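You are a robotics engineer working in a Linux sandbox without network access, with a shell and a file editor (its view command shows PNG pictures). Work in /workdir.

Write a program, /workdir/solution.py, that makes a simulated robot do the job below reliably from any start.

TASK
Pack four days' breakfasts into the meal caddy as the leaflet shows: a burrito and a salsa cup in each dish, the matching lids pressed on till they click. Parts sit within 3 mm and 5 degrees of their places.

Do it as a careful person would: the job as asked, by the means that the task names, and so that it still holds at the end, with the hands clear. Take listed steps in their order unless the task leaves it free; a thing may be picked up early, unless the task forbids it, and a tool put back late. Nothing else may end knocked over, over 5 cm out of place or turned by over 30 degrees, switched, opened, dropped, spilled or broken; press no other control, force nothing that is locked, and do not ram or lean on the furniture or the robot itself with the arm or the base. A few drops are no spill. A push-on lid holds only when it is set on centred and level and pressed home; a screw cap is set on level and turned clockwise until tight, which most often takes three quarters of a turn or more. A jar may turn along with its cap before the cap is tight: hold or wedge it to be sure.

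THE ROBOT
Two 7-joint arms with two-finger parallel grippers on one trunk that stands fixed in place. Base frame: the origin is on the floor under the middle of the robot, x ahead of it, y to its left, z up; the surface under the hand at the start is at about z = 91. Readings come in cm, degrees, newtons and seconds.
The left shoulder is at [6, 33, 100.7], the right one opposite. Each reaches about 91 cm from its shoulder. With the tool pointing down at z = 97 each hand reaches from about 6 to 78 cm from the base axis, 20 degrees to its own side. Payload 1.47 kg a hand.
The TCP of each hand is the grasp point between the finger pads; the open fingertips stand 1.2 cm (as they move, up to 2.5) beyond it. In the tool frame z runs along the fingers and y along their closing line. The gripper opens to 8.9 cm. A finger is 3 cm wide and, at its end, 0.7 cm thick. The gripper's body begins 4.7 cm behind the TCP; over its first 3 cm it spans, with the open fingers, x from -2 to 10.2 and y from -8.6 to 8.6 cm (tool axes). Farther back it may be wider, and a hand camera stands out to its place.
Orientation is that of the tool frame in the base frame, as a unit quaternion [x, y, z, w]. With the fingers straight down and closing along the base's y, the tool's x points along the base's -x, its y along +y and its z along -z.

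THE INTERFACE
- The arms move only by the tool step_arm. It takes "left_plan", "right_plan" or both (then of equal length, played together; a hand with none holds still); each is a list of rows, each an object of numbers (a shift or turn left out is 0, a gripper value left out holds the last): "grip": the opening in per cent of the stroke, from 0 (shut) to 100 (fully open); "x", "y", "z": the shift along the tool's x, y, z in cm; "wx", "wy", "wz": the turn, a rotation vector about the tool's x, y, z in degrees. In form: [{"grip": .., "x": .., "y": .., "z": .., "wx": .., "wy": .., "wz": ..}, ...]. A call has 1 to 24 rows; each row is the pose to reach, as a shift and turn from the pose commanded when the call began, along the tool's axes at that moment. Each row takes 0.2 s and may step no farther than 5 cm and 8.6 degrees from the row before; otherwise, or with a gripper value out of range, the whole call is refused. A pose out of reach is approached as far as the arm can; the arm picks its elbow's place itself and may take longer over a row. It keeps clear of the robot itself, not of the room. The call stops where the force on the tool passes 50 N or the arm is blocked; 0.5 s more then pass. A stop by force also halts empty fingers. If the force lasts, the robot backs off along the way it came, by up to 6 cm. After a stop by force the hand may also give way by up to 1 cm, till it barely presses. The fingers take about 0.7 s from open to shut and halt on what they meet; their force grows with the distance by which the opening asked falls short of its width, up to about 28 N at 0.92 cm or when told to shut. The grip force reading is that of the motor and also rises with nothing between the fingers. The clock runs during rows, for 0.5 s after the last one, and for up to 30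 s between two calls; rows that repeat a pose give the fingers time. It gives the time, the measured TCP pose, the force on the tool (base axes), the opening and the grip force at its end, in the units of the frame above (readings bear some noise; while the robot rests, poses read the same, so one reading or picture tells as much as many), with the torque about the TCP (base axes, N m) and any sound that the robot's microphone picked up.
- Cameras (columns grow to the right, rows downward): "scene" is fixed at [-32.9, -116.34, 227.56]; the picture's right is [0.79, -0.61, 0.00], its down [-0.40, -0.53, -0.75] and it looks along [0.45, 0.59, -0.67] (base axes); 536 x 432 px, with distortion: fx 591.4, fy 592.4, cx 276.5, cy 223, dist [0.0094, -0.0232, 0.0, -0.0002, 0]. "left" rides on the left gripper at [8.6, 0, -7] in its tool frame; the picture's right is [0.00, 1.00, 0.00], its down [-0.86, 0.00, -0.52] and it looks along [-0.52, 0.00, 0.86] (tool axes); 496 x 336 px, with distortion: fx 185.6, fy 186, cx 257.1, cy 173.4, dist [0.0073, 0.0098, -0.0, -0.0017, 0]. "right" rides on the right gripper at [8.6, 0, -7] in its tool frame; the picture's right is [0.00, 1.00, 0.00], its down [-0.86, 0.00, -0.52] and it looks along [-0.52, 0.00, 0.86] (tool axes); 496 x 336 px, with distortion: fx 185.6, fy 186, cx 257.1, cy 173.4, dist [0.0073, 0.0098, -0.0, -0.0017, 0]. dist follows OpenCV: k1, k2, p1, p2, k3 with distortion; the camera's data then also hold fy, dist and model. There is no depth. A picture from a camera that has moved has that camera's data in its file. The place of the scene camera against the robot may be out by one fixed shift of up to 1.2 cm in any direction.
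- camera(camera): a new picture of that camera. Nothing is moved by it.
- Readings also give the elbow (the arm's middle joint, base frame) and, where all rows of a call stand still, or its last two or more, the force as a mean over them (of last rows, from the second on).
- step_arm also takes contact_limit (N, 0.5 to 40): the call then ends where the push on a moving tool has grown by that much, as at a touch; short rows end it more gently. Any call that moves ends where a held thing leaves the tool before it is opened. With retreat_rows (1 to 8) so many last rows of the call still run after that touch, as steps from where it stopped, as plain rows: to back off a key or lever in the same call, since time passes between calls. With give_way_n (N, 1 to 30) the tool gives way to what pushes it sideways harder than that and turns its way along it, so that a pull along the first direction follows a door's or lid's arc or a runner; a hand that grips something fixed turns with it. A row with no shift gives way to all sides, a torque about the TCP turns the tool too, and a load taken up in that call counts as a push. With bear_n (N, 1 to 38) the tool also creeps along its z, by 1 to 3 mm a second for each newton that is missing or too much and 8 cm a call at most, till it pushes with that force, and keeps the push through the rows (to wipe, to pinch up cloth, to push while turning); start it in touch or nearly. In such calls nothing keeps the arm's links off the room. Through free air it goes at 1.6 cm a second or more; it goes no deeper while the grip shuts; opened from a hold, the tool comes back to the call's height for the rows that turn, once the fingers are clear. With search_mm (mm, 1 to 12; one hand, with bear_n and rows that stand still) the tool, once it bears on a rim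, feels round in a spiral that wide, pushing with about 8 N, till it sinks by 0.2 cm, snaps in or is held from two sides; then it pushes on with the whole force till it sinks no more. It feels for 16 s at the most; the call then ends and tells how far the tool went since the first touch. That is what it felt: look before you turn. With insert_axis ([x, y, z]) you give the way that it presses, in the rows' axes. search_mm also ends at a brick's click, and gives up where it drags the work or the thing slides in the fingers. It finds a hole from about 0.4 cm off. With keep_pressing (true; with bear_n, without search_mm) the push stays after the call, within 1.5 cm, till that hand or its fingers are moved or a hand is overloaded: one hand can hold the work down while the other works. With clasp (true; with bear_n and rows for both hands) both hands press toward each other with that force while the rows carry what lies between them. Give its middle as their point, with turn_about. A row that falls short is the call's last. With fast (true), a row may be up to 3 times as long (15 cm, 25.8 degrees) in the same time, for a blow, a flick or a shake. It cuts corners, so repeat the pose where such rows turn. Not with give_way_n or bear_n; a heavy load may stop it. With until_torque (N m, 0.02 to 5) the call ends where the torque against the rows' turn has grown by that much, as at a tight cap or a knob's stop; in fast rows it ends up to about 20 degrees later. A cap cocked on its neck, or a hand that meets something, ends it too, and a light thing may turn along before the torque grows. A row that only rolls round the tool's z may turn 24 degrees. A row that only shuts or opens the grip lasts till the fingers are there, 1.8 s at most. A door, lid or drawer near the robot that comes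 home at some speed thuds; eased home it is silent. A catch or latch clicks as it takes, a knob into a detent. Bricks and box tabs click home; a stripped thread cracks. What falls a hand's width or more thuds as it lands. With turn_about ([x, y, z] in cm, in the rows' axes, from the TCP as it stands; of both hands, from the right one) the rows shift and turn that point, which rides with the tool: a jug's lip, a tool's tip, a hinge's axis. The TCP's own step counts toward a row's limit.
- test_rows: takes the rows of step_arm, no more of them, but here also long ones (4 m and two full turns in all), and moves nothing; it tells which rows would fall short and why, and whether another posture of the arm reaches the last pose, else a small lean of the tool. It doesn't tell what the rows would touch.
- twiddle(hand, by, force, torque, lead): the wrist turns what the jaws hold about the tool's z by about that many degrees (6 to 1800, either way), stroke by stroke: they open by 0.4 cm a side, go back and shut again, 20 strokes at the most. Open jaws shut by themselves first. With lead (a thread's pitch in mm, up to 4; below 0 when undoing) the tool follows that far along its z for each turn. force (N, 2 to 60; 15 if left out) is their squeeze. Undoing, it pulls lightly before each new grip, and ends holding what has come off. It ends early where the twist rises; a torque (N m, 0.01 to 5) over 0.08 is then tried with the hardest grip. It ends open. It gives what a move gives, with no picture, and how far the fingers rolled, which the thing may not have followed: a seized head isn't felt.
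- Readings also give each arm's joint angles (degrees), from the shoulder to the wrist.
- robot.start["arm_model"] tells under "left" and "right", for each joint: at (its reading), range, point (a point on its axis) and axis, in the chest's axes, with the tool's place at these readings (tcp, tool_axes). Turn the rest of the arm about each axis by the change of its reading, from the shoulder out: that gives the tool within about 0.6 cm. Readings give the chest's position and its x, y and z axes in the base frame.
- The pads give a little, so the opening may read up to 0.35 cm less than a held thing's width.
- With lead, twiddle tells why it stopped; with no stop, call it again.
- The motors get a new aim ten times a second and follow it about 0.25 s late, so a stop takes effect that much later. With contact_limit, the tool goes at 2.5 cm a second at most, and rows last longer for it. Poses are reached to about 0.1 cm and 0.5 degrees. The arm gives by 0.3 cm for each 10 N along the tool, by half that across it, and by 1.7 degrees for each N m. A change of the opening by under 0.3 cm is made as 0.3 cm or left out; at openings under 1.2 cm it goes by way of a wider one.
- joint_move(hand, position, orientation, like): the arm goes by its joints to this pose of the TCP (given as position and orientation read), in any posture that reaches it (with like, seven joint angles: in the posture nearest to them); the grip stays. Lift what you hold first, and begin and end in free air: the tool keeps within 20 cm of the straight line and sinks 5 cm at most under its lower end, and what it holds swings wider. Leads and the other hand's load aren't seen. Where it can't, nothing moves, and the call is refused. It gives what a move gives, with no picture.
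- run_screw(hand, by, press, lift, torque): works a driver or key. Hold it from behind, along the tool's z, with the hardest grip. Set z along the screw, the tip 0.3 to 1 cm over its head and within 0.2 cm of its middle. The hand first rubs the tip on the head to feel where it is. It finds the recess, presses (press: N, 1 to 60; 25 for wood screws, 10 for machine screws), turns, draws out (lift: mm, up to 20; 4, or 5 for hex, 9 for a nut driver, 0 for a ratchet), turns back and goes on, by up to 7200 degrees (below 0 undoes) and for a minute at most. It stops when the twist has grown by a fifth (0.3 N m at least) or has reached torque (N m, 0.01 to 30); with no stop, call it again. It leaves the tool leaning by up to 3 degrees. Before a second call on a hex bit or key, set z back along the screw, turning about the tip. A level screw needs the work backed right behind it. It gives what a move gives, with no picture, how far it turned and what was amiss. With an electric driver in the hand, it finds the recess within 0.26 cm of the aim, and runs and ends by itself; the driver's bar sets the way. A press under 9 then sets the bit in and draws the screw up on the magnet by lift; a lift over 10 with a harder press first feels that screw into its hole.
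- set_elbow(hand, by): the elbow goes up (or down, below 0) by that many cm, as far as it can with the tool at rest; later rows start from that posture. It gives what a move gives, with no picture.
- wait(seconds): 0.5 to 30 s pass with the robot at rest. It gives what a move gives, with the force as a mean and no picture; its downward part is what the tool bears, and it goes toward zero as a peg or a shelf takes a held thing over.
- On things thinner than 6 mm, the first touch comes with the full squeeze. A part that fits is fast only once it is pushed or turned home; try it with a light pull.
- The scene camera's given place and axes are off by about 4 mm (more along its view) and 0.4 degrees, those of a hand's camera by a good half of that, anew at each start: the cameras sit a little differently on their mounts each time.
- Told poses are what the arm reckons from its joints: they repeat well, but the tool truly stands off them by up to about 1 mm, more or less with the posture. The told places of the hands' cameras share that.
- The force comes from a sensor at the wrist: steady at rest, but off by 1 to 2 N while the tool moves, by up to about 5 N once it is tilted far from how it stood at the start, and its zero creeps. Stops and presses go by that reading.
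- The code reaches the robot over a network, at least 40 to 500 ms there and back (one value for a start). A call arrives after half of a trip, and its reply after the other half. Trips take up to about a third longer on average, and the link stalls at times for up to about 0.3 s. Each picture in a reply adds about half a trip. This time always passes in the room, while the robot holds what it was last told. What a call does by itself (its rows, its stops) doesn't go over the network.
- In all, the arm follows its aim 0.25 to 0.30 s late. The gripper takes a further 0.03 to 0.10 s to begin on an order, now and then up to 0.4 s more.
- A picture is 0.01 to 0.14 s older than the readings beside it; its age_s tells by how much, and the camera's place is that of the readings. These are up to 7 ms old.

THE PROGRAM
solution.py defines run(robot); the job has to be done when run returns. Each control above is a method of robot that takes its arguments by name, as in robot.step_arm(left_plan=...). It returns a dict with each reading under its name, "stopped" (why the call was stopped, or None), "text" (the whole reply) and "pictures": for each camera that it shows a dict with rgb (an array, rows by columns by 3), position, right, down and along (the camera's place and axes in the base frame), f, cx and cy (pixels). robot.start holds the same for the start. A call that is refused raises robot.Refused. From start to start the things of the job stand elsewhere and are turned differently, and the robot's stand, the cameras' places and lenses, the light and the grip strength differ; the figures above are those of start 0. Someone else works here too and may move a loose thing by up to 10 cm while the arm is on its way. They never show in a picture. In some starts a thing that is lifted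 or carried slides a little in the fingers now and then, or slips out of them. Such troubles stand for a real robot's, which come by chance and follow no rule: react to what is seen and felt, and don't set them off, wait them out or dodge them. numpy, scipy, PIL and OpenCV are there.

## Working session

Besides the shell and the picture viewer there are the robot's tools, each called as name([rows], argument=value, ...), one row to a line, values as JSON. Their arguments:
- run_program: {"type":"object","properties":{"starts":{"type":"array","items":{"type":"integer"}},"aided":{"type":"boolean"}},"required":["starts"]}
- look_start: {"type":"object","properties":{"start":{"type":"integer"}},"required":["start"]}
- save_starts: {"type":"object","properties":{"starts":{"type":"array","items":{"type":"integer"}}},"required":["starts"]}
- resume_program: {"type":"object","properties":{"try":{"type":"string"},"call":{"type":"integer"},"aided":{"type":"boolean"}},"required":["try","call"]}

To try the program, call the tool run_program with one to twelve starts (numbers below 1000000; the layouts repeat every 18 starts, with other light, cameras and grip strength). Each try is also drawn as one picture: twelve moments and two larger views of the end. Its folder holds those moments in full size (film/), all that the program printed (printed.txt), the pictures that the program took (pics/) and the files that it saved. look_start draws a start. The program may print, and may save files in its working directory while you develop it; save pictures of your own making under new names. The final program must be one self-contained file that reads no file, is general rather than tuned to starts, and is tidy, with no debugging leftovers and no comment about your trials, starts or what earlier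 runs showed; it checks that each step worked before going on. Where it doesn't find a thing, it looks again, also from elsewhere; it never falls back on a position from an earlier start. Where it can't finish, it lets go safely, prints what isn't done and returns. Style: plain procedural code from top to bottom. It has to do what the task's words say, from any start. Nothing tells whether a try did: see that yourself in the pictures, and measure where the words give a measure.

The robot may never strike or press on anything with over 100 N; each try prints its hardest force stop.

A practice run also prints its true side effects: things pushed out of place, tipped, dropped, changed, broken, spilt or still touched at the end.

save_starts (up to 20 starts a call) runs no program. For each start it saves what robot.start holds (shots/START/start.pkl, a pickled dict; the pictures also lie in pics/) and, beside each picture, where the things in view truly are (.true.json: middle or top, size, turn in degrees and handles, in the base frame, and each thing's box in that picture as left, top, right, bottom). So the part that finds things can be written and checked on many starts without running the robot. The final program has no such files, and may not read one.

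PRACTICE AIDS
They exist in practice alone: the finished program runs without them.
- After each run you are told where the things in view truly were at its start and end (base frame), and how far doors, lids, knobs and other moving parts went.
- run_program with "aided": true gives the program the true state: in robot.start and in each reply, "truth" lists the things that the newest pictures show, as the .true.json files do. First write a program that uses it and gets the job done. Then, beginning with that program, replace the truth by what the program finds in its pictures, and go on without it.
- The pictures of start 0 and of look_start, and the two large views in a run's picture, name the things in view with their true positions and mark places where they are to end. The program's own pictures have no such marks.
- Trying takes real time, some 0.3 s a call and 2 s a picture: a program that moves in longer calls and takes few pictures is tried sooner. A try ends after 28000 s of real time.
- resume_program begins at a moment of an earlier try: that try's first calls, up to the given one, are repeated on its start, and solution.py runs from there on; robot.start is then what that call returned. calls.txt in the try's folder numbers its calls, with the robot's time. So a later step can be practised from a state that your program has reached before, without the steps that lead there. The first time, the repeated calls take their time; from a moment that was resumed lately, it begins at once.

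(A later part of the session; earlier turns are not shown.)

View /workdir/tmp/a.png

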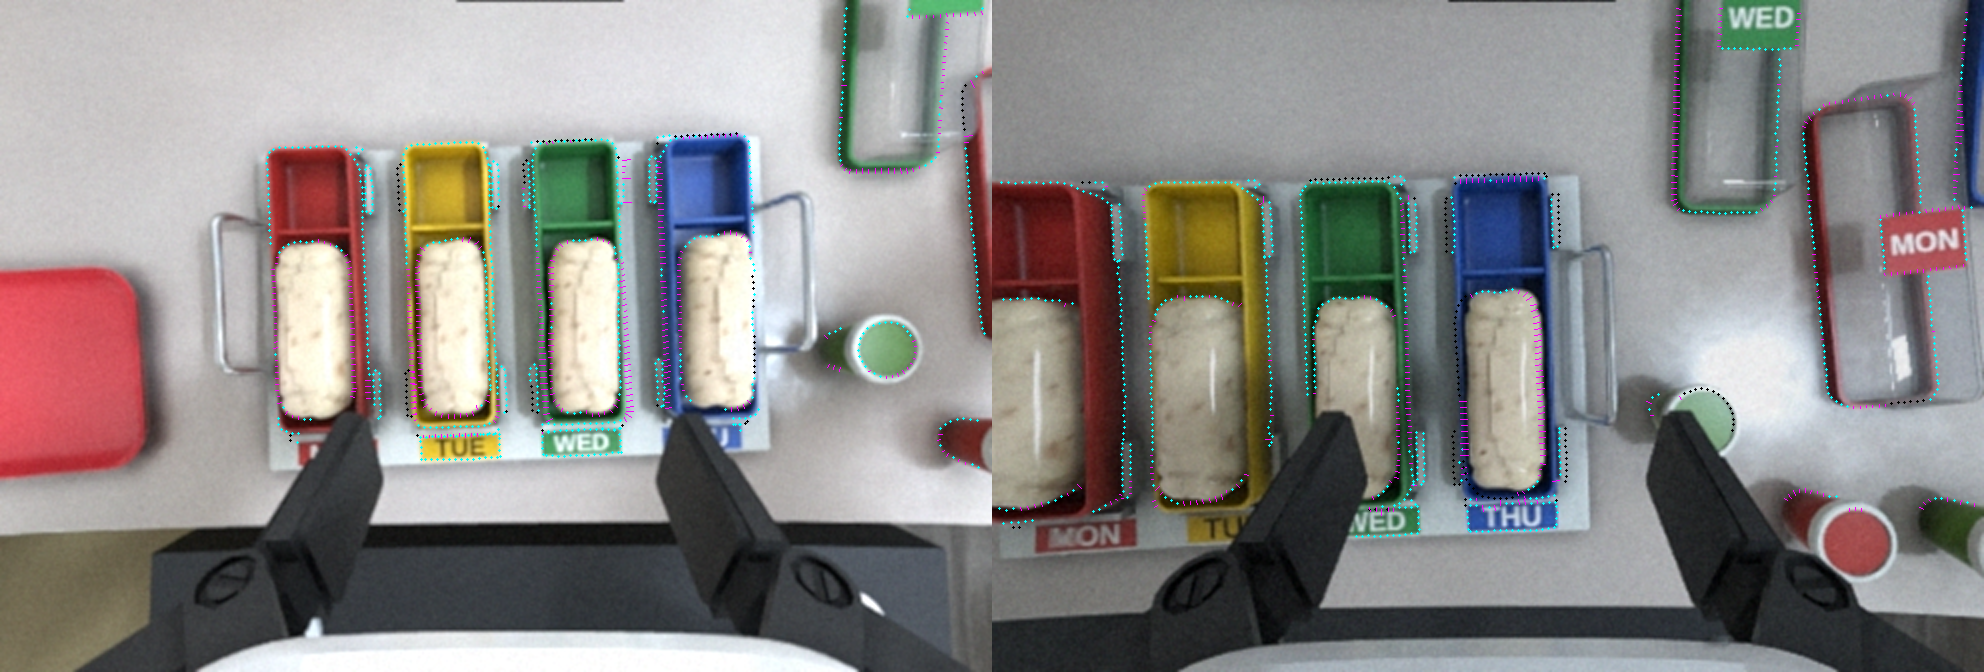

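```bash
cd /workdir && ls && ls tmp && wc -l src/*.py && cat build.sh && cat src/a_model.py
```

```text
build.sh
pics
runs
shots
solution.py
src
start0
tmp
a.png
b.png
cam.py
clean.py
dev.py
dev009.py
devtail.py
draw.py
exp007.py
geo.py
geo_13.pkl
ims.pkl
layouts.png
lg
lib0.py
lib1.py
m1.py
m2.py
replay.py
scenes0.png
scenes1.png
st.py
t2.py
t_plan.py
t_survey.py
truth.py
  222 src/a_model.py
  454 src/b_vision.py
  284 src/c_motion.py
  284 src/d_job.py
 1244 total
#!/bin/sh
# ./build.sh dev|clean
cat src/a_model.py src/b_vision.py src/c_motion.py src/d_job.py > tmp/clean.py
cat tmp/clean.py tmp/devtail.py > tmp/dev.py
cp tmp/$1.py solution.py
"""Packs four breakfasts into the meal caddy, in the order of the leaflet.

Lengths are in cm and angles in degrees. A pose is a 4 x 4 matrix. The frame of
a thing has its origin on the foot, z up and y along the dishes toward the cup.
"""
import cv2
import numpy as np
from numpy.linalg import inv, norm
from scipy.linalg import eigh
from scipy.ndimage import gaussian_filter1d, uniform_filter1d
from scipy.spatial.transform import Rotation

COUNTER = 91.0
SIDE = {"left": 1, "right": -1}
STROKE = 8.89
HOVER = 5.0

DAYS = ("MON", "TUE", "WED", "THU")
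COLOURS = ("red", "yellow", "green", "blue")
STEPS = {"dish": COLOURS, "burrito": ("cream",) * 4, "cup": ("red", "lime") * 2, "lid": COLOURS}
HUES = {"red": 0, "yellow": 49, "lime": 98, "green": 135, "blue": 224}
SLOTS = (-12.9, -4.3, 4.3, 12.9)
IN_DISH = {"burrito": (0, -2.7, 0.4), "cup": (0, 6.4, 0.4), "lid": (0, 0, 1.68)}
FLOORS = {"tray": 0.4, "caddy": 1.2, "dish": 0.4}

# Half width, half length and height.
SIZES = {"caddy": (19.1, 11.2, 4.5), "tray": (15.5, 7.25, 1.2), "dish": (2.7, 9.2, 2.2),
         "burrito": (2.1, 5.6, 3.6), "cup": (2.2, 2.2, 3.5), "lid": (3.0, 9.5, 3.4)}

# The robot, its newest readings, the cameras' mounts and all that has been seen.
world = {}


# ---------------------------------------------------------------- poses

def frame(place=(0, 0, 0), turn=(0, 0, 0)):
    pose = np.eye(4)
    pose[:3, :3] = Rotation.from_rotvec(turn, degrees=True).as_matrix()
    pose[:3, 3] = place
    return pose


def shifted(pose, x=0.0, y=0.0, z=0.0):
    return frame((x, y, z)) @ pose


def carried(pose, points):
    return points @ np.swapaxes(pose[..., :3, :3], -1, -2) + pose[..., None, :3, 3]


def offset(first, second):
    """The shift and turn that lead from one pose to another, in the first one's axes."""
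    step = inv(first) @ second
    return np.r_[step[:3, 3], Rotation.from_matrix(step[:3, :3]).as_rotvec(degrees=True)]


def apart(first, second):
    return norm(first[:2, 3] - second[:2, 3])


def yaw_of(pose):
    return np.degrees(np.arctan2(-pose[..., 0, 1], pose[..., 1, 1]))


def wrapped(angle):
    return (angle + 180) % 360 - 180


def ramp(value, zero, one):
    return np.clip((value - zero) / (one - zero), 0, 1)


def grid(*axes):
    return np.stack(np.meshgrid(*axes, indexing="ij"), -1).reshape(-1, len(axes)).astype(float)


# ---------------------------------------------------------------- shapes

def outline(width, length, radius, z, x=0.0, y=0.0):
    """Points round a level rectangle with rounded corners, given by its half sizes."""
    angles = np.radians(np.arange(0, 91, 15) if radius else [0])
    corner = np.c_[width - radius * (1 - np.cos(angles)), length - radius * (1 - np.sin(angles))]
    points = np.vstack([corner * signs for signs in grid((1, -1), (1, -1))])
    return np.c_[points + (x, y), np.full(len(points), z)]


def guides():
    """Middle and half sizes of the top of each rib that guides a dish into the caddy."""
    sides = [(x + a, 0.8 + b, 0.22, 1.6) for x in SLOTS for a in (-3.17, 3.17) for b in (-7, 7)]
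    return sides + [(x, 0.8 + b, 2.75, 0.22) for x in SLOTS for b in (-9.67, 9.67)]


def faces(kind, colour):
    """The convex parts of one colour whose outlines show a thing, each with its say in a match."""
    if kind == "caddy":
        labels = [(outline(2.8, 0.87, 0, 1.22, x, -10.2), c, 1) for x, c in zip(SLOTS, COLOURS)]
        return labels + [(outline(w, l, 0, 2.1, x, y), "white", 0.5) for x, y, w, l in guides()]
    if kind == "tray":
        return [(np.r_[outline(15.5, 7.25, 2, 1.2), outline(15, 6.75, 1.5, 0)], colour, 1)]
    if kind == "dish":
        rings = [outline(2.68, 9.17, 0.75, 2.2), outline(2.68, 9.17, 0.75, 0.5), outline(2.4, 8.9, 0.5, 0)]
        return [(np.vstack(rings), colour, 1)]
    if kind == "lid":
        band = np.r_[outline(2.98, 9.48, 1.05, 0.96), outline(2.98, 9.48, 1.05, 0)]
        return [(band, colour, 0.5), (outline(2.12, 1.62, 0, 3.41), colour, 1.5)]
    if kind == "cup":
        wall = np.r_[outline(1.53, 1.53, 1.53, 0), outline(2, 2, 2, 3)]
        return [(outline(1.83, 1.83, 1.83, 3.47), colour, 2), (wall, colour, 0)]
    rings = []
    for angle in np.radians((0, 30, 60, 90)):
        ring = outline(1, 1, 1, 0)[:, [0, 2, 1]] * (2.13, 0, 1.85) * (0.45 + 0.55 * np.cos(angle))
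        rings += [ring + (0, end * (3.93 + 1.54 * np.sin(angle)), 1.8) for end in (1, -1)]
    return [(np.vstack(rings), colour, 1)]


def boxes(kind, to_sight=False):
    """Rows of middle and half sizes: where a thing bars the hand, or else the sight."""
    w, l, h = SIZES[kind]
    if kind == "caddy":
        ribs = [(x, y, 1.6, a, b, 0.45) for x, y, a, b in guides()]
        handles = [(x, 0.8, 4.1, 0.5, 5.8, 0.4) if to_sight else (x, 0.8, 2.3, 0.8, 5.8, 2.2)
                   for x in (-18.5, 18.5)]
        return np.array(ribs + handles + [(0, 0, 0.55, 18.2, l, 0.55)])
    if kind in ("dish", "lid") and to_sight or kind == "tray":
        top = 0.5 if kind == "lid" else h / 2
        plate = (0, 0, h, 2.25, 1.75, 0.05) if kind == "lid" else (0, 0, 0.15, w, l, 0.15)
        return np.array([(s * (w - 0.13), 0, top, 0.2, l, top) for s in (1, -1)]
                        + [(0, s * (l - 0.13), top, w, 0.2, top) for s in (1, -1)] + [plate])
    if kind == "burrito":
        return np.array([(0, 0, 1.8, w, l - 0.9, 0.9), (0, 0, 1.8, 1.7, l - 0.5, 1.5),
                         (0, 0, 1.8, 1.1, l - 0.9, 1.85), (0, 0, 1.8, 1.1, l, 1.0)])
    if kind == "cup":
        return np.array([(0, 0, 3.25, a, b, 0.25) for a, b in ((2.2, 1), (1.75, 1.75), (1, 2.2))]
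                        + [(0, 0, 1.5, 1.6, 1.6, 1.5)])
    return np.array([(0, 0, h / 2, w, l, h / 2)])


def fingertip(gap):
    """How far the fingertips stand beyond the TCP at this opening."""
    return np.sqrt(5.5 ** 2 - (gap / 2 - 0.9) ** 2) - 2.96


def finger_faces(gap):
    end = fingertip(gap) - 0.22
    across = (gap / 2, gap / 2 + 0.7)
    pad = np.r_[grid((-1.44, 1.44), across, [end]), grid((-1.55, 1.55), across, (end - 0.11, end - 3.5))]
    return [(pad * (1, side, 1), "black", 1) for side in (1, -1)]


def hand_boxes(gap):
    end = fingertip(gap)
    return np.array([(0, s * (gap / 2 + 0.6), end - 2, 1.65, 0.7, 2.1) for s in (1, -1)]
                    + [(0, s * (gap / 2 + 2), end - 6, 1.6, 2.8, 2.6) for s in (1, -1)]
                    + [(0, 0, -8, 3.7, 9, 0.5), (-0.8, 0, -6.5, 1, 9, 3.8)])


def hand_points(gap):
    """Points on the fingers, their links, the camera and the wrist, in the tool's frame."""
    end, y = fingertip(gap), gap / 2
    half = np.vstack([grid((-1.5, -0.5, 0.5, 1.5), (y, y + 0.7), [end]),
                      grid((-1.5, -0.5, 0.5, 1.5), [y + 1.2], (end - 0.7, end - 2.2)),
                      grid((-1.6, 1.6), [y + 2.2], [end - 4]), grid((-1.6, 1.6), [y + 3.3], [end - 5.5]),
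                      grid((-2, 2), [y + 4.2], (-4.7, -7.7)), grid((-4, 4), [6.5], (-8, -14)),
                      grid([10.3], (1, 3), [-5.7]), grid((6.7, 11.7), [3], (-8, -10)),
                      grid([-7.2], [3], (-9.5, -13.5)), grid((-5, 5), [5], (-20, -28))])
    return np.r_[half, half * (1, -1, 1)]


def probes(kind, colour):
    """Groups of points of a thing that do (weight above 0) or don't show a colour from above."""
    w, l, h = SIZES[kind]
    if kind == "caddy":
        across = np.array((0, -2.3, 2.3))
        return [(c, 1.2, grid(x + across, np.array(ys) - 10.2), weight) for x, c in zip(SLOTS, COLOURS)
                for ys, weight in (((0.4, -0.4), 0.25), ((-1.7, -3), -0.25))]
    if kind == "cup":
        circle = outline(1, 1, 1, 0)[::2, :2]
        return [(colour, h, np.r_[circle[:1] * 0, circle * 1.3], 1), (colour, h, circle * 2.15, -1)]
    if kind == "lid":
        band = np.r_[grid((-2.85, 2.85), np.linspace(-8, 8, 8)), grid((-1.5, 0, 1.5), (-9.35, 9.35))]
        return [(colour, h, grid((0, -1.7, 1.7), (1.1, -1.1)), 0.5), (colour, 0.5, band, 0.8),
                (colour, h, grid((-1, 0, 1), (-4.5, -2.4, 2.4, 4.5)), -0.8)]
    along, across = np.linspace(0.8 - l, l - 0.8, 7), np.linspace(0.7 - w, w - 0.7, 3)
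    z = 1.9 if kind == "burrito" else h
    return [(colour, z, np.r_[[(0, 0)], grid(across, along)], 1),
            (colour, z, grid((-w - 0.8, w + 0.8), along), -0.5),
            (colour, z, grid(across, (-l - 0.8, l + 0.8)), -0.5)]


def new_thing(kind, colour, day=None):
    return {"kind": kind, "colour": colour, "day": day, "faces": faces(kind, colour), "pose": None,
            "lost": True, "packed": False, "clicked": False, "sense": 0.0, "tries": 0}


def the(kind, day=None):
    return next(t for t in world["things"] if t["kind"] == kind and t["day"] == day)


def others(*leave_out):
    """The things whose place is known, without the given ones."""
    return [t for t in world["things"] if not t["lost"] and not any(t is o for o in leave_out)]


def place_of(thing):
    """The pose in which the leaflet shows a part."""
    if thing["kind"] == "dish":
        return the("caddy")["pose"] @ frame((SLOTS[thing["day"]], 0.8, FLOORS["caddy"]))
    return the("dish", thing["day"])["pose"] @ frame(IN_DISH[thing["kind"]])


def levelled(thing, pose):
    """That pose, set upright on whatever floor lies under it."""
    z = COUNTER
    for other in others(thing):
        if other["kind"] in FLOORS and SIZES[other["kind"]][0] > SIZES[thing["kind"]][0] - 0.5:
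            if (np.abs(offset(other["pose"], pose)[:2]) < SIZES[other["kind"]][:2]).all():
                on_dish = other["kind"] == "dish" and thing["kind"] in IN_DISH
                rise = IN_DISH[thing["kind"]][2] if on_dish else FLOORS[other["kind"]]
                z = max(z, other["pose"][2, 3] + rise)
    return frame((*pose[:2, 3], z), (0, 0, yaw_of(pose)))
```

```bash
cd /workdir && cat src/b_vision.py
```

```text
# ---------------------------------------------------------------- pictures

def camera_pose(picture):
    axes = np.c_[picture["right"], picture["down"], picture["along"]]
    return frame(picture["position"], Rotation.from_matrix(axes).as_rotvec(degrees=True))


def make_view(hand, picture):
    """A picture freed of its colour cast, with the pose of the tool that took it."""
    rgb = picture["rgb"].astype(np.float32)
    top, low = rgb.max(2), rgb.min(2)
    grey = rgb[(top - low < 0.25 * top) & (low > 70) & (top < 250)]
    cast = np.median(grey / grey.mean(1, keepdims=True), 0) if len(grey) else np.float32(1)
    return {**picture, "hand": hand, "image": np.minimum(rgb / cast, 255 / cast.max()),
            "gap": world["reading"][hand + "_finger_gap"],
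            "tool": camera_pose(picture) @ inv(world["told mount"][hand])}


def eye_of(view):
    return view["tool"] @ world["mount"][view["hand"]]


def pixels(view, points):
    """Where points in the camera's frame show; far outside for those that can't."""
    depth = np.maximum(points[:, 2], 1e-3)
    x, y = np.clip(points[:, 0] / depth, -3, 3), np.clip(points[:, 1] / depth, -3, 3)
    k1, k2, p1, p2, k3 = view["dist"]
    r2 = x * x + y * y
    gain = np.maximum(1 + r2 * (k1 + r2 * (k2 + r2 * k3)), 0.7)
    return np.c_[view["f"] * (x * gain + 2 * p1 * x * y + p2 * (r2 + 2 * x * x)) + view["cx"],
                 view["fy"] * (y * gain + p1 * (r2 + 2 * y * y) + 2 * p2 * x * y) + view["cy"]]


def in_frame(view, spots, border=3):
    return ((spots > border) & (spots < np.array(view["rgb"].shape[1::-1]) - 1 - border)).all(-1)


def sample(image, spots):
    return cv2.remap(image, spots.astype(np.float32), None, cv2.INTER_LINEAR, borderMode=cv2.BORDER_REPLICATE)


def hidden(eye, points, screens):
    """Which points lie behind any of the screens (pairs of a pose and its boxes)."""
    result = np.zeros(len(points), bool)
    for pose, rows in screens:
        back = inv(pose)
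        start = carried(back, eye[None, :3, 3])
        rays = (carried(back, points) - start + 1e-9)[:, None]
        middle, half = (rows[:, :3] - start) / rays, rows[:, 3:] / np.abs(rays)
        enter, leave = (middle - half).max(2), (middle + half).min(2)
        result |= ((enter < leave) & (enter < 1) & (leave > 0)).any(1)
    return result


def screens_for(thing, view):
    result = [(t["pose"], boxes(t["kind"], True)) for t in others(thing)]
    return result + [(view["tool"], hand_boxes(view["gap"]))]


def flat_patch(view, pose, xs, ys, z, screens=None):
    """The picture redrawn on a grid in a pose's level z, and which cells of it are in sight."""
    points, eye = carried(pose, grid(xs, ys, [z])), eye_of(view)
    spots = pixels(view, carried(inv(eye), points))
    seen = in_frame(view, spots, 1)
    seen[seen] = ~hidden(eye, points[seen], screens or [(view["tool"], hand_boxes(view["gap"]))])
    return sample(view["image"], spots.reshape(len(xs), len(ys), 2)), seen.reshape(len(xs), len(ys))


def tint(rgb, colour):
    """How strongly pixels show a colour; a fall by 0.45 makes an edge."""
    top = rgb.max(-1) + 12
    a = (rgb[..., 0] - (rgb[..., 1] + rgb[..., 2]) / 2) / top
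    b = (rgb[..., 1] - rgb[..., 2]) * 0.866 / top
    hue, depth = np.degrees(np.arctan2(b, a)), np.hypot(a, b)
    if colour == "white":
        return 9 * np.log(rgb.min(-1) + 12)
    if colour == "black":
        return -1.3 * np.log(np.clip(top, 50, 150)) - 2 * ramp(depth, 0.2, 0.6)
    if colour == "cream":
        warm = ramp(np.abs(wrapped(hue - 45)), 45, 28) * ramp(depth, 0.45, 0.3)
        return 1.4 * warm * ramp(0.34 * a + 0.94 * b, 0.015, 0.095)
    depth = depth * ramp(np.abs(wrapped(hue - HUES[colour])), 36, 20)
    return np.log1p(np.maximum(depth - 0.03, 0) / 0.06)


# ---------------------------------------------------------------- fitting outlines

def outline_samples(view, to_camera, points):
    """Points every few pixels along a convex part's outline (camera frame), and their directions."""
    points = carried(to_camera, points)
    if points[:, 2].min() < 1:
        return np.zeros((0, 3)), np.zeros((0, 3))
    flat = points[:, :2] / points[:, 2:]
    first = cv2.convexHull(flat.astype(np.float32), returnPoints=False)[:, 0]
    second = np.roll(first, -1)
    ends = np.r_[0, np.cumsum(norm(flat[second] - flat[first], axis=1) * view["f"])]
    way = np.arange(1, ends[-1], 3.0)
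    side = np.searchsorted(ends, way, "right") - 1
    share = (way - ends[side]) / np.diff(ends)[side]
    a, b = points[first[side]], points[second[side]]
    share = share * a[:, 2] / (share * a[:, 2] + (1 - share) * b[:, 2])
    return a + share[:, None] * (b - a), b - a


def find_edges(view, spots, normals, colour, radius):
    """How many pixels outward of each spot the colour ends (nan: nowhere), and where it runs on."""
    steps = np.arange(-np.ceil(radius.max()) - 3, np.ceil(radius.max()) + 3.1, 0.5)
    lines = spots[:, None] + steps[:, None] * normals[:, None]
    along = (normals[:, ::-1] * (1, -1))[:, None]
    rgb = sum(sample(view["image"], lines + k * along) for k in (-1, 0, 1)) / 3
    level = uniform_filter1d(tint(rgb, colour), 3, axis=1)
    fall = np.maximum(level[:, 2:-10], level[:, 4:-8]) - np.minimum(level[:, 9:-3], level[:, 11:-1])
    away = np.abs(steps[6:-6]) / radius[:, None]
    best = np.argmax(np.sqrt(np.maximum(fall, 0)) * (1 - 0.3 * away ** 2) * (away <= 1), 1)
    rows = np.arange(len(spots))
    found = fall[rows, best] > 0.45
    best = best + 6
    if colour not in ("black", "white"):
        rgb = rgb - rgb.mean(-1, keepdims=True)
    contrast = rgb[rows, best - 3] - rgb[rows, best + 4]
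    slope = -gaussian_filter1d((rgb * contrast[:, None]).sum(-1), 1, axis=1, order=1)
    best = best + np.argmax(slope[rows[:, None], best[:, None] + np.arange(-4, 4)], 1) - 4
    before, peak, after = (slope[rows, best + k] for k in (-1, 0, 1))
    fine = np.clip((before - after) / np.minimum(2 * (before - 2 * peak + after), -1e-6), -1, 1)
    runs_on = (level[:, len(steps) // 2 - 2:len(steps) // 2 + 7].min(1) > 0.8) & (colour in HUES)
    return np.where(found, steps[best] + fine / 2, np.nan), runs_on


def observe(parts, pose, view, screens, reach):
    """Compares outlines with a picture. Per visible sample: the miss in pixels, the pixels per cm,
    its say, whether the colour runs on, and how it moves with the thing and with the camera."""
    eye = eye_of(view)
    to_camera = inv(eye) @ pose
    samples = [outline_samples(view, to_camera, part[0]) for part in parts]
    part = np.repeat(np.arange(len(parts)), [len(s[0]) for s in samples])
    points, ways = (np.vstack([s[k] for s in samples]) for k in (0, 1))
    seen = in_frame(view, pixels(view, points))
    seen[seen] = ~hidden(eye, carried(eye, points[seen]), screens)
    part, points, ways = part[seen], points[seen], ways[seen]
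    spots = pixels(view, points)
    normals = (pixels(view, points + 1e-3 * ways) - spots)[:, ::-1] * (1, -1)
    normals /= norm(normals, axis=1, keepdims=True) + 1e-12
    push = np.c_[normals, -(normals * points[:, :2]).sum(1) / points[:, 2]] * view["f"] / points[:, 2:]
    scale = norm(push, axis=1)
    miss, runs_on = np.zeros(len(part)), np.zeros(len(part), bool)
    colours = np.array([p[1] for p in parts])[part]
    for colour in set(colours):
        rows = colours == colour
        radius = np.clip(scale[rows] * (min(reach, 0.3) if colour == "white" else reach), 2, 25)
        miss[rows], runs_on[rows] = find_edges(view, spots[rows], normals[rows], colour, radius)
    local = push @ to_camera[:3, :3]
    return {"miss": miss, "scale": scale, "say": np.array([p[2] for p in parts])[part], "runs on": runs_on,
            "weight": np.where(colours == "white", 0.2 if reach < 0.45 else 0.0, 1.0),
            "by thing": np.c_[local, np.radians(np.cross(carried(inv(to_camera), points), local))],
            "by camera": -np.c_[push, np.radians(np.cross(points, push))]}


def observe_thing(thing, pose, views, reach):
    seen = []
    for view in views:
        screens = [s for s in screens_for(thing, view)[:-1] if apart(s[0], pose) < 30]
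        screens.append((view["tool"], hand_boxes(view["gap"])))
        if thing["kind"] == "caddy":
            screens.append((pose, boxes("caddy", True)))
        if thing["kind"] == "cup":
            screens.append((pose, np.array([(0, 0, 3.15, 2.15, 2.15, 0.25)])))
        if thing["kind"] == "lid":
            screens.append((pose, np.array([(0, 0, 3.3, 2.4, 1.8, 0.05)])))
        seen.append(observe(thing["faces"], pose, view, screens, reach))
    return {key: np.concatenate([s[key] for s in seen]) for key in seen[0]}


def robust_step(slopes, seen, reach, drift, slack):
    """The change that best removes the misses, outliers aside, held back by the slack allowed."""
    found = np.isfinite(seen["miss"])
    slopes, miss = slopes[found], seen["miss"][found]
    spread = np.maximum(0.6, reach * seen["scale"][found] / 2)
    stiff = 1 / np.square(slack)
    step = np.zeros(len(stiff))
    for _ in range(4):
        weights = 0.5 * seen["weight"][found] / (1 + ((miss - slopes @ step) / spread) ** 2)
        step = np.linalg.solve(slopes.T * weights @ slopes + np.diag(stiff),
                               slopes.T * weights @ miss - stiff * drift)
    return step


def grade(thing, seen):
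    """The share of an outline that a picture confirms, and that it doesn't belie, in the worst direction."""
    ways = seen["by thing"][:, :2]
    ways = ways / (norm(ways, axis=1, keepdims=True) + 1e-9) * np.sqrt(seen["say"])[:, None]
    rough = 0.15 if thing["kind"] in ("burrito", "tray") else 0.04
    hit = np.abs(np.nan_to_num(seen["miss"], nan=99)) < 0.9 + rough * seen["scale"]
    open_to_doubt = hit | seen["runs on"]
    whole = ways.T @ ways + 2 * np.eye(2)
    return (eigh(ways[hit].T @ ways[hit], whole)[0][0],
            eigh(ways[open_to_doubt].T @ ways[open_to_doubt] + 2 * np.eye(2), whole)[0][0])


def fit(thing, pose, views, slack, reach):
    """Moves a pose till the thing's outlines lie on the pictures' edges; gives it with its grades."""
    prior = pose
    while True:
        seen = observe_thing(thing, pose, views, reach)
        step = robust_step(seen["by thing"], seen, reach, offset(prior, pose), slack)
        pose = pose @ frame(step[:3], step[3:])
        if reach < 0.2:
            seen["miss"] -= seen["by thing"] @ step
            return (pose, *grade(thing, seen))
        reach *= 0.6


def level_slack(shift, turn):
    return np.array([shift, shift, 1e-3, 1e-3, 1e-3, turn])


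def free_slack(thing):
    return np.array([2, 2, 1, 10, 0.1 if thing["kind"] == "burrito" else 10, 10])


def calibrate(views, reaches):
    """Finds how the cameras truly sit, from the fingers and from things seen in several pictures."""
    things = [t for t in others() if t["kind"] not in ("burrito", "tray")]
    slack = np.concatenate([[0.4] * 3 + [0.25] * 3] * 2 + [level_slack(1, 3)] * len(things))
    for reach in reaches:
        blocks, slopes = [], []
        for view in views:
            knuckles = np.array([(0, 0, fingertip(view["gap"]) - 4, 2, 9, 1.2)])
            seen = [observe(finger_faces(view["gap"]), view["tool"], view, [(view["tool"], knuckles)], reach)]
            seen += [observe_thing(t, t["pose"], [view], reach) for t in things]
            for index, block in enumerate(seen):
                slope = np.zeros((len(block["miss"]), len(things) + 2, 6))
                slope[:, list(SIDE).index(view["hand"])] = block["by camera"]
                if index:
                    slope[:, index + 1] = block["by thing"]
                slopes.append(slope.reshape(-1, len(slack)))
            blocks += seen
        drift = np.zeros(len(slack))
        drift[:12] = np.concatenate([offset(world["told mount"][h], world["mount"][h]) for h in SIDE])
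        seen = {key: np.concatenate([b[key] for b in blocks]) for key in blocks[0]}
        steps = robust_step(np.vstack(slopes), seen, reach, drift, slack).reshape(-1, 6)
        for hand, step in zip(SIDE, steps):
            world["mount"][hand] = world["mount"][hand] @ frame(step[:3], step[3:])
        for thing, step in zip(things, steps[2:]):
            thing["pose"] = thing["pose"] @ frame(step[:3], step[3:])


# ---------------------------------------------------------------- finding things

CELL = 0.35
MAP_X, MAP_Y = np.arange(15, 100, CELL), np.arange(-90, 90, CELL)


def colour_map(views, colour, z):
    """How much each spot at this height shows a colour, over all the views that see it."""
    total, count = 0.02, 0.1
    for view in views:
        kept = view.setdefault("maps", {})
        if z not in kept:
            rgb, seen = flat_patch(view, np.eye(4), MAP_X, MAP_Y, z)
            kept[z] = rgb[seen].astype(np.uint8), seen
        rgb, seen = kept[z]
        shown = np.zeros(seen.shape, np.float32)
        shown[seen] = ramp(tint(rgb.astype(np.float32), colour), 0.4, 1.3)
        total, count = total + shown, count + seen
    return (total / count).astype(np.float32)


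def proposals(thing, views, rise, number):
    """Upright poses at which the colours in the views look most like the thing."""
    groups = [(colour_map(views, colour, round(COUNTER + rise + z, 1)), points / CELL, weight)
              for colour, z, points, weight in probes(thing["kind"], thing["colour"])]
    yaws = {"cup": [0], "caddy": range(0, 360, 3)}.get(thing["kind"], range(0, 180, 5))
    found = [np.zeros((0, 4))]
    for shown, points, weight in groups[:None if thing["kind"] == "caddy" else 1:2]:
        seeds = np.argwhere(shown > 0.4)
        seeds = seeds[np.random.default_rng(0).permutation(len(seeds))[:2500]]
        for yaw in yaws if len(seeds) else ():
            turn = frame(turn=(0, 0, yaw))[:2, :2]
            middles = seeds - turn @ points[0]
            score = sum(w * sample(m, (middles[:, None] + p @ turn.T)[..., ::-1]).mean(1) for m, p, w in groups)
            found.append(np.c_[score, middles * CELL + (MAP_X[0], MAP_Y[0]), np.full(len(score), yaw)])
    found = np.vstack(found)
    found = found[found[:, 0] > 0.2]
    for other in others(thing):
        if other["colour"] == thing["colour"]:
            local = (found[:, 1:3] - other["pose"][:2, 3]) @ other["pose"][:2, :2]
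            found[(np.abs(local) < SIZES[other["kind"]][:2]).all(1), 0] -= 0.5 + (other["kind"] == thing["kind"])
    poses = []
    while len(found) and len(poses) < number:
        _, x, y, yaw = found[np.argmax(found[:, 0])]
        poses.append(frame((x, y, COUNTER + rise), (0, 0, yaw)))
        found = found[norm(found[:, 1:3] - (x, y), axis=1) > 2.5]
    return poses


def divider_sense(dish, view):
    """Above 0 where the picture shows the dish's divider at the end that its pose says."""
    ys = np.arange(2.9, 4.51, 0.1)
    marks = []
    for end in (1, -1):
        rgb, seen = flat_patch(view, dish["pose"], np.linspace(-1.6, 1.6, 9), end * ys, 2.15,
                               screens_for(dish, view))
        if seen.all(1).sum() < 4:
            return 0.0
        profile = np.median(np.log(rgb[seen.all(1)].sum(-1) + 30), 0)
        marks.append(np.std(profile - np.polyval(np.polyfit(ys, profile, 1), ys)))
    return marks[0] - marks[1]


def print_sense(lid, view):
    """Above 0 where the day on a lid reads the way that its pose says."""
    rgb, seen = flat_patch(view, lid["pose"], np.linspace(-1.95, 1.95, 78), np.linspace(1.1, -1.1, 44), 3.41)
    if not seen.all():
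        return 0.0
    ink = np.ascontiguousarray(rgb.mean(-1).T) * (-1 if lid["colour"] == "yellow" else 1)
    word = cv2.putText(np.zeros((120, 300), np.uint8), DAYS[lid["day"]], (20, 95), cv2.FONT_HERSHEY_SIMPLEX, 3, 255, 11)
    x, y, w, h = cv2.boundingRect(word)
    likeness = np.zeros(2)
    for width, height in grid(range(58, 75, 4), (18, 21, 24)).astype(int):
        sized = np.pad(cv2.resize(word[y:y + h, x:x + w], (width, height), interpolation=cv2.INTER_AREA), 2)
        sized = cv2.GaussianBlur(sized.astype(np.float32), (0, 0), 1.5)
        both = [cv2.matchTemplate(ink, s.copy(), cv2.TM_CCOEFF_NORMED).max() for s in (sized, sized[::-1, ::-1])]
        likeness = np.maximum(likeness, both)
    return likeness[0] - likeness[1]


def orient(thing, views):
    """Turns the pose of a loose dish or lid end for end if the pictures speak for that."""
    sense = {"dish": divider_sense, "lid": print_sense}.get(thing["kind"])
    if sense and not thing["packed"]:
        thing["sense"] += sum(sense(thing, view) for view in views)
        if thing["sense"] < 0:
            thing["pose"], thing["sense"] = thing["pose"] @ frame(turn=(0, 0, 180)), -thing["sense"]


def nearest_views(views, pose, number=3):
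    return sorted(views, key=lambda view: apart(view["tool"], pose))[:number]


def is_taken(thing, pose):
    return any(t["kind"] == thing["kind"] and t["colour"] == thing["colour"] and apart(t["pose"], pose) < 2.5
               for t in others(thing))


def find(thing, views):
    """Looks for a thing that stands upright anywhere in the views."""
    best, best_grade = None, 0.55
    for guess in proposals(thing, views, 0.4 * (thing["kind"] == "burrito"), 5):
        for view in nearest_views(views, guess):
            if best_grade < 0.75:
                pose, sure, _ = fit(thing, levelled(thing, guess), [view], level_slack(2, 10), 1.1)
                if sure > best_grade and not is_taken(thing, pose):
                    best, best_grade = pose, sure
    thing["grade"] = best_grade
    if best is not None:
        thing.update(pose=best, lost=False, sense=0.0)
        orient(thing, nearest_views(views, best))
    return best is not None


def find_fallen(thing, views):
    """Looks for a thing that may lie aslant on others."""
    best, best_grade = None, 0.6
    for rise in (0.7, 2.1, 3.5):
        for guess in proposals(thing, views, rise, 2):
            near = nearest_views(views, guess, 2)
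            for _ in range(2):
                guess, sure, _ = fit(thing, guess, near, free_slack(thing), 1.3)
            if sure > best_grade and -0.5 < guess[2, 3] - COUNTER < 7 and not is_taken(thing, guess):
                best, best_grade = guess, sure
    if best is not None:
        thing.update(pose=best, lost=False, sense=0.0)
        orient(thing, nearest_views(views, best, 2))
    return best is not None


def follow(thing, view):
    """Brings a thing's pose up to date, or marks it as lost if it isn't where it should show."""
    pose, sure, plausible = fit(thing, thing["pose"], [view], level_slack(0.2, 1.5), 0.4)
    if plausible < 0.5 and not thing["packed"]:
        thing["lost"] = True
    elif sure > 0.5 and (apart(pose, view["tool"]) < SIZES[thing["kind"]][0] + 8 or apart(pose, thing["pose"]) > 0.3):
        thing["pose"] = pose


def take_in(view):
    """Updates the things near the hand from a new picture, and finds those that were moved."""
    caddy = the("caddy")
    before = caddy["pose"]
    near = [t for t in others(world["held"], world["fresh"])
            if apart(t["pose"], view["tool"]) < max(SIZES[t["kind"]]) + 14]
    for thing in near:
        if not (thing["packed"] and the("lid", thing["day"])["packed"]):
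            follow(thing, view)
        if thing is caddy and caddy["lost"] and find(caddy, [view]):
            shift_contents(before)
    for thing in near:
        if thing["lost"] and thing is not caddy:
            find(thing, [view])


def shift_contents(before):
    """Lets the packed parts go along with a caddy that was moved."""
    now = the("caddy")["pose"]
    if apart(now, before) > 0.3 or abs(offset(before, now)[5]) > 1:
        for thing in world["things"]:
            if thing["packed"] or thing is world["fresh"]:
                thing["pose"] = now @ inv(before) @ thing["pose"]


def fit_held(thing, view):
    """Finds how a thing lies between the fingers now; False if it doesn't show there."""
    start = view["tool"] @ world["in hand"]
    loose = np.array([0.03, 1, 1, 4 if thing["kind"] == "cup" else 10, 0.1, 1])
    pose, sure, _ = fit(thing, start, [view], loose, 0.5)
    for along, up, pitch in grid((0, -1.2, 1.2), (0, -0.8), (0, -9, 9, -20, 20)):
        if sure < 0.7:
            guess = start @ frame((0, along, up), (pitch, 0, 0))
            pose, sure = max((pose, sure), fit(thing, guess, [view], loose, 0.9)[:2], key=lambda pair: pair[1])
    slide = offset(start, pose)
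    if abs(slide[2]) < 0.25 and abs(slide[3]) < 12 / SIZES[thing["kind"]][1]:
        pose = fit(thing, start @ frame((0, slide[1], 0)), [view], [0.03, 0.3, 0.01, 0.1, 0.1, 1], 0.3)[0]
    if sure > 0.45:
        thing["pose"], world["in hand"] = pose, inv(view["tool"]) @ pose
    return sure > 0.45


def fit_put(thing, view):
    """Finds how a thing lies that was just let go: level if that explains the picture, else aslant."""
    pose, sure, _ = fit(thing, levelled(thing, thing["pose"]), [view], level_slack(0.5, 3), 0.5)
    if sure < 0.8:
        aslant, surer, _ = fit(thing, thing["pose"], [view], free_slack(thing), 0.9)
        if surer > sure + 0.15:
            pose, sure = aslant, surer
    thing.update(pose=pose if sure > 0.5 else thing["pose"], lost=sure <= 0.5)


def find_leaflet(views):
    """The foot of the leaning leaflet: the plane on which the print in two views falls together."""
    ys, best = np.arange(-50, 50, 0.4), (0.0, None)
    for x in np.arange(58, 92, 0.5):
        prints = []
        for view in views:
            rgb, seen = flat_patch(view, frame((x, 0, COUNTER), (0, -60, 0)), np.arange(1, 12, 0.4), ys, 0)
            grey = np.log(rgb.mean(-1) + 20)
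            prints.append((cv2.GaussianBlur(grey, (0, 0), 1) - cv2.GaussianBlur(grey, (0, 0), 3)) * seen)
        shared, power = (cv2.blur(p, (9, 9)) for p in (prints[0] * prints[1], prints[0] ** 2 + prints[1] ** 2))
        agree = np.clip(2 * shared / (power + 0.002), 0, 1) ** 2
        along = np.convolve(np.sqrt(agree[5:].mean(0)), np.ones(100), "same")
        if along.max() > best[0]:
            best = (along.max(), (x, ys[along > 0.98 * along.max()].mean()))
    return best[1]
```

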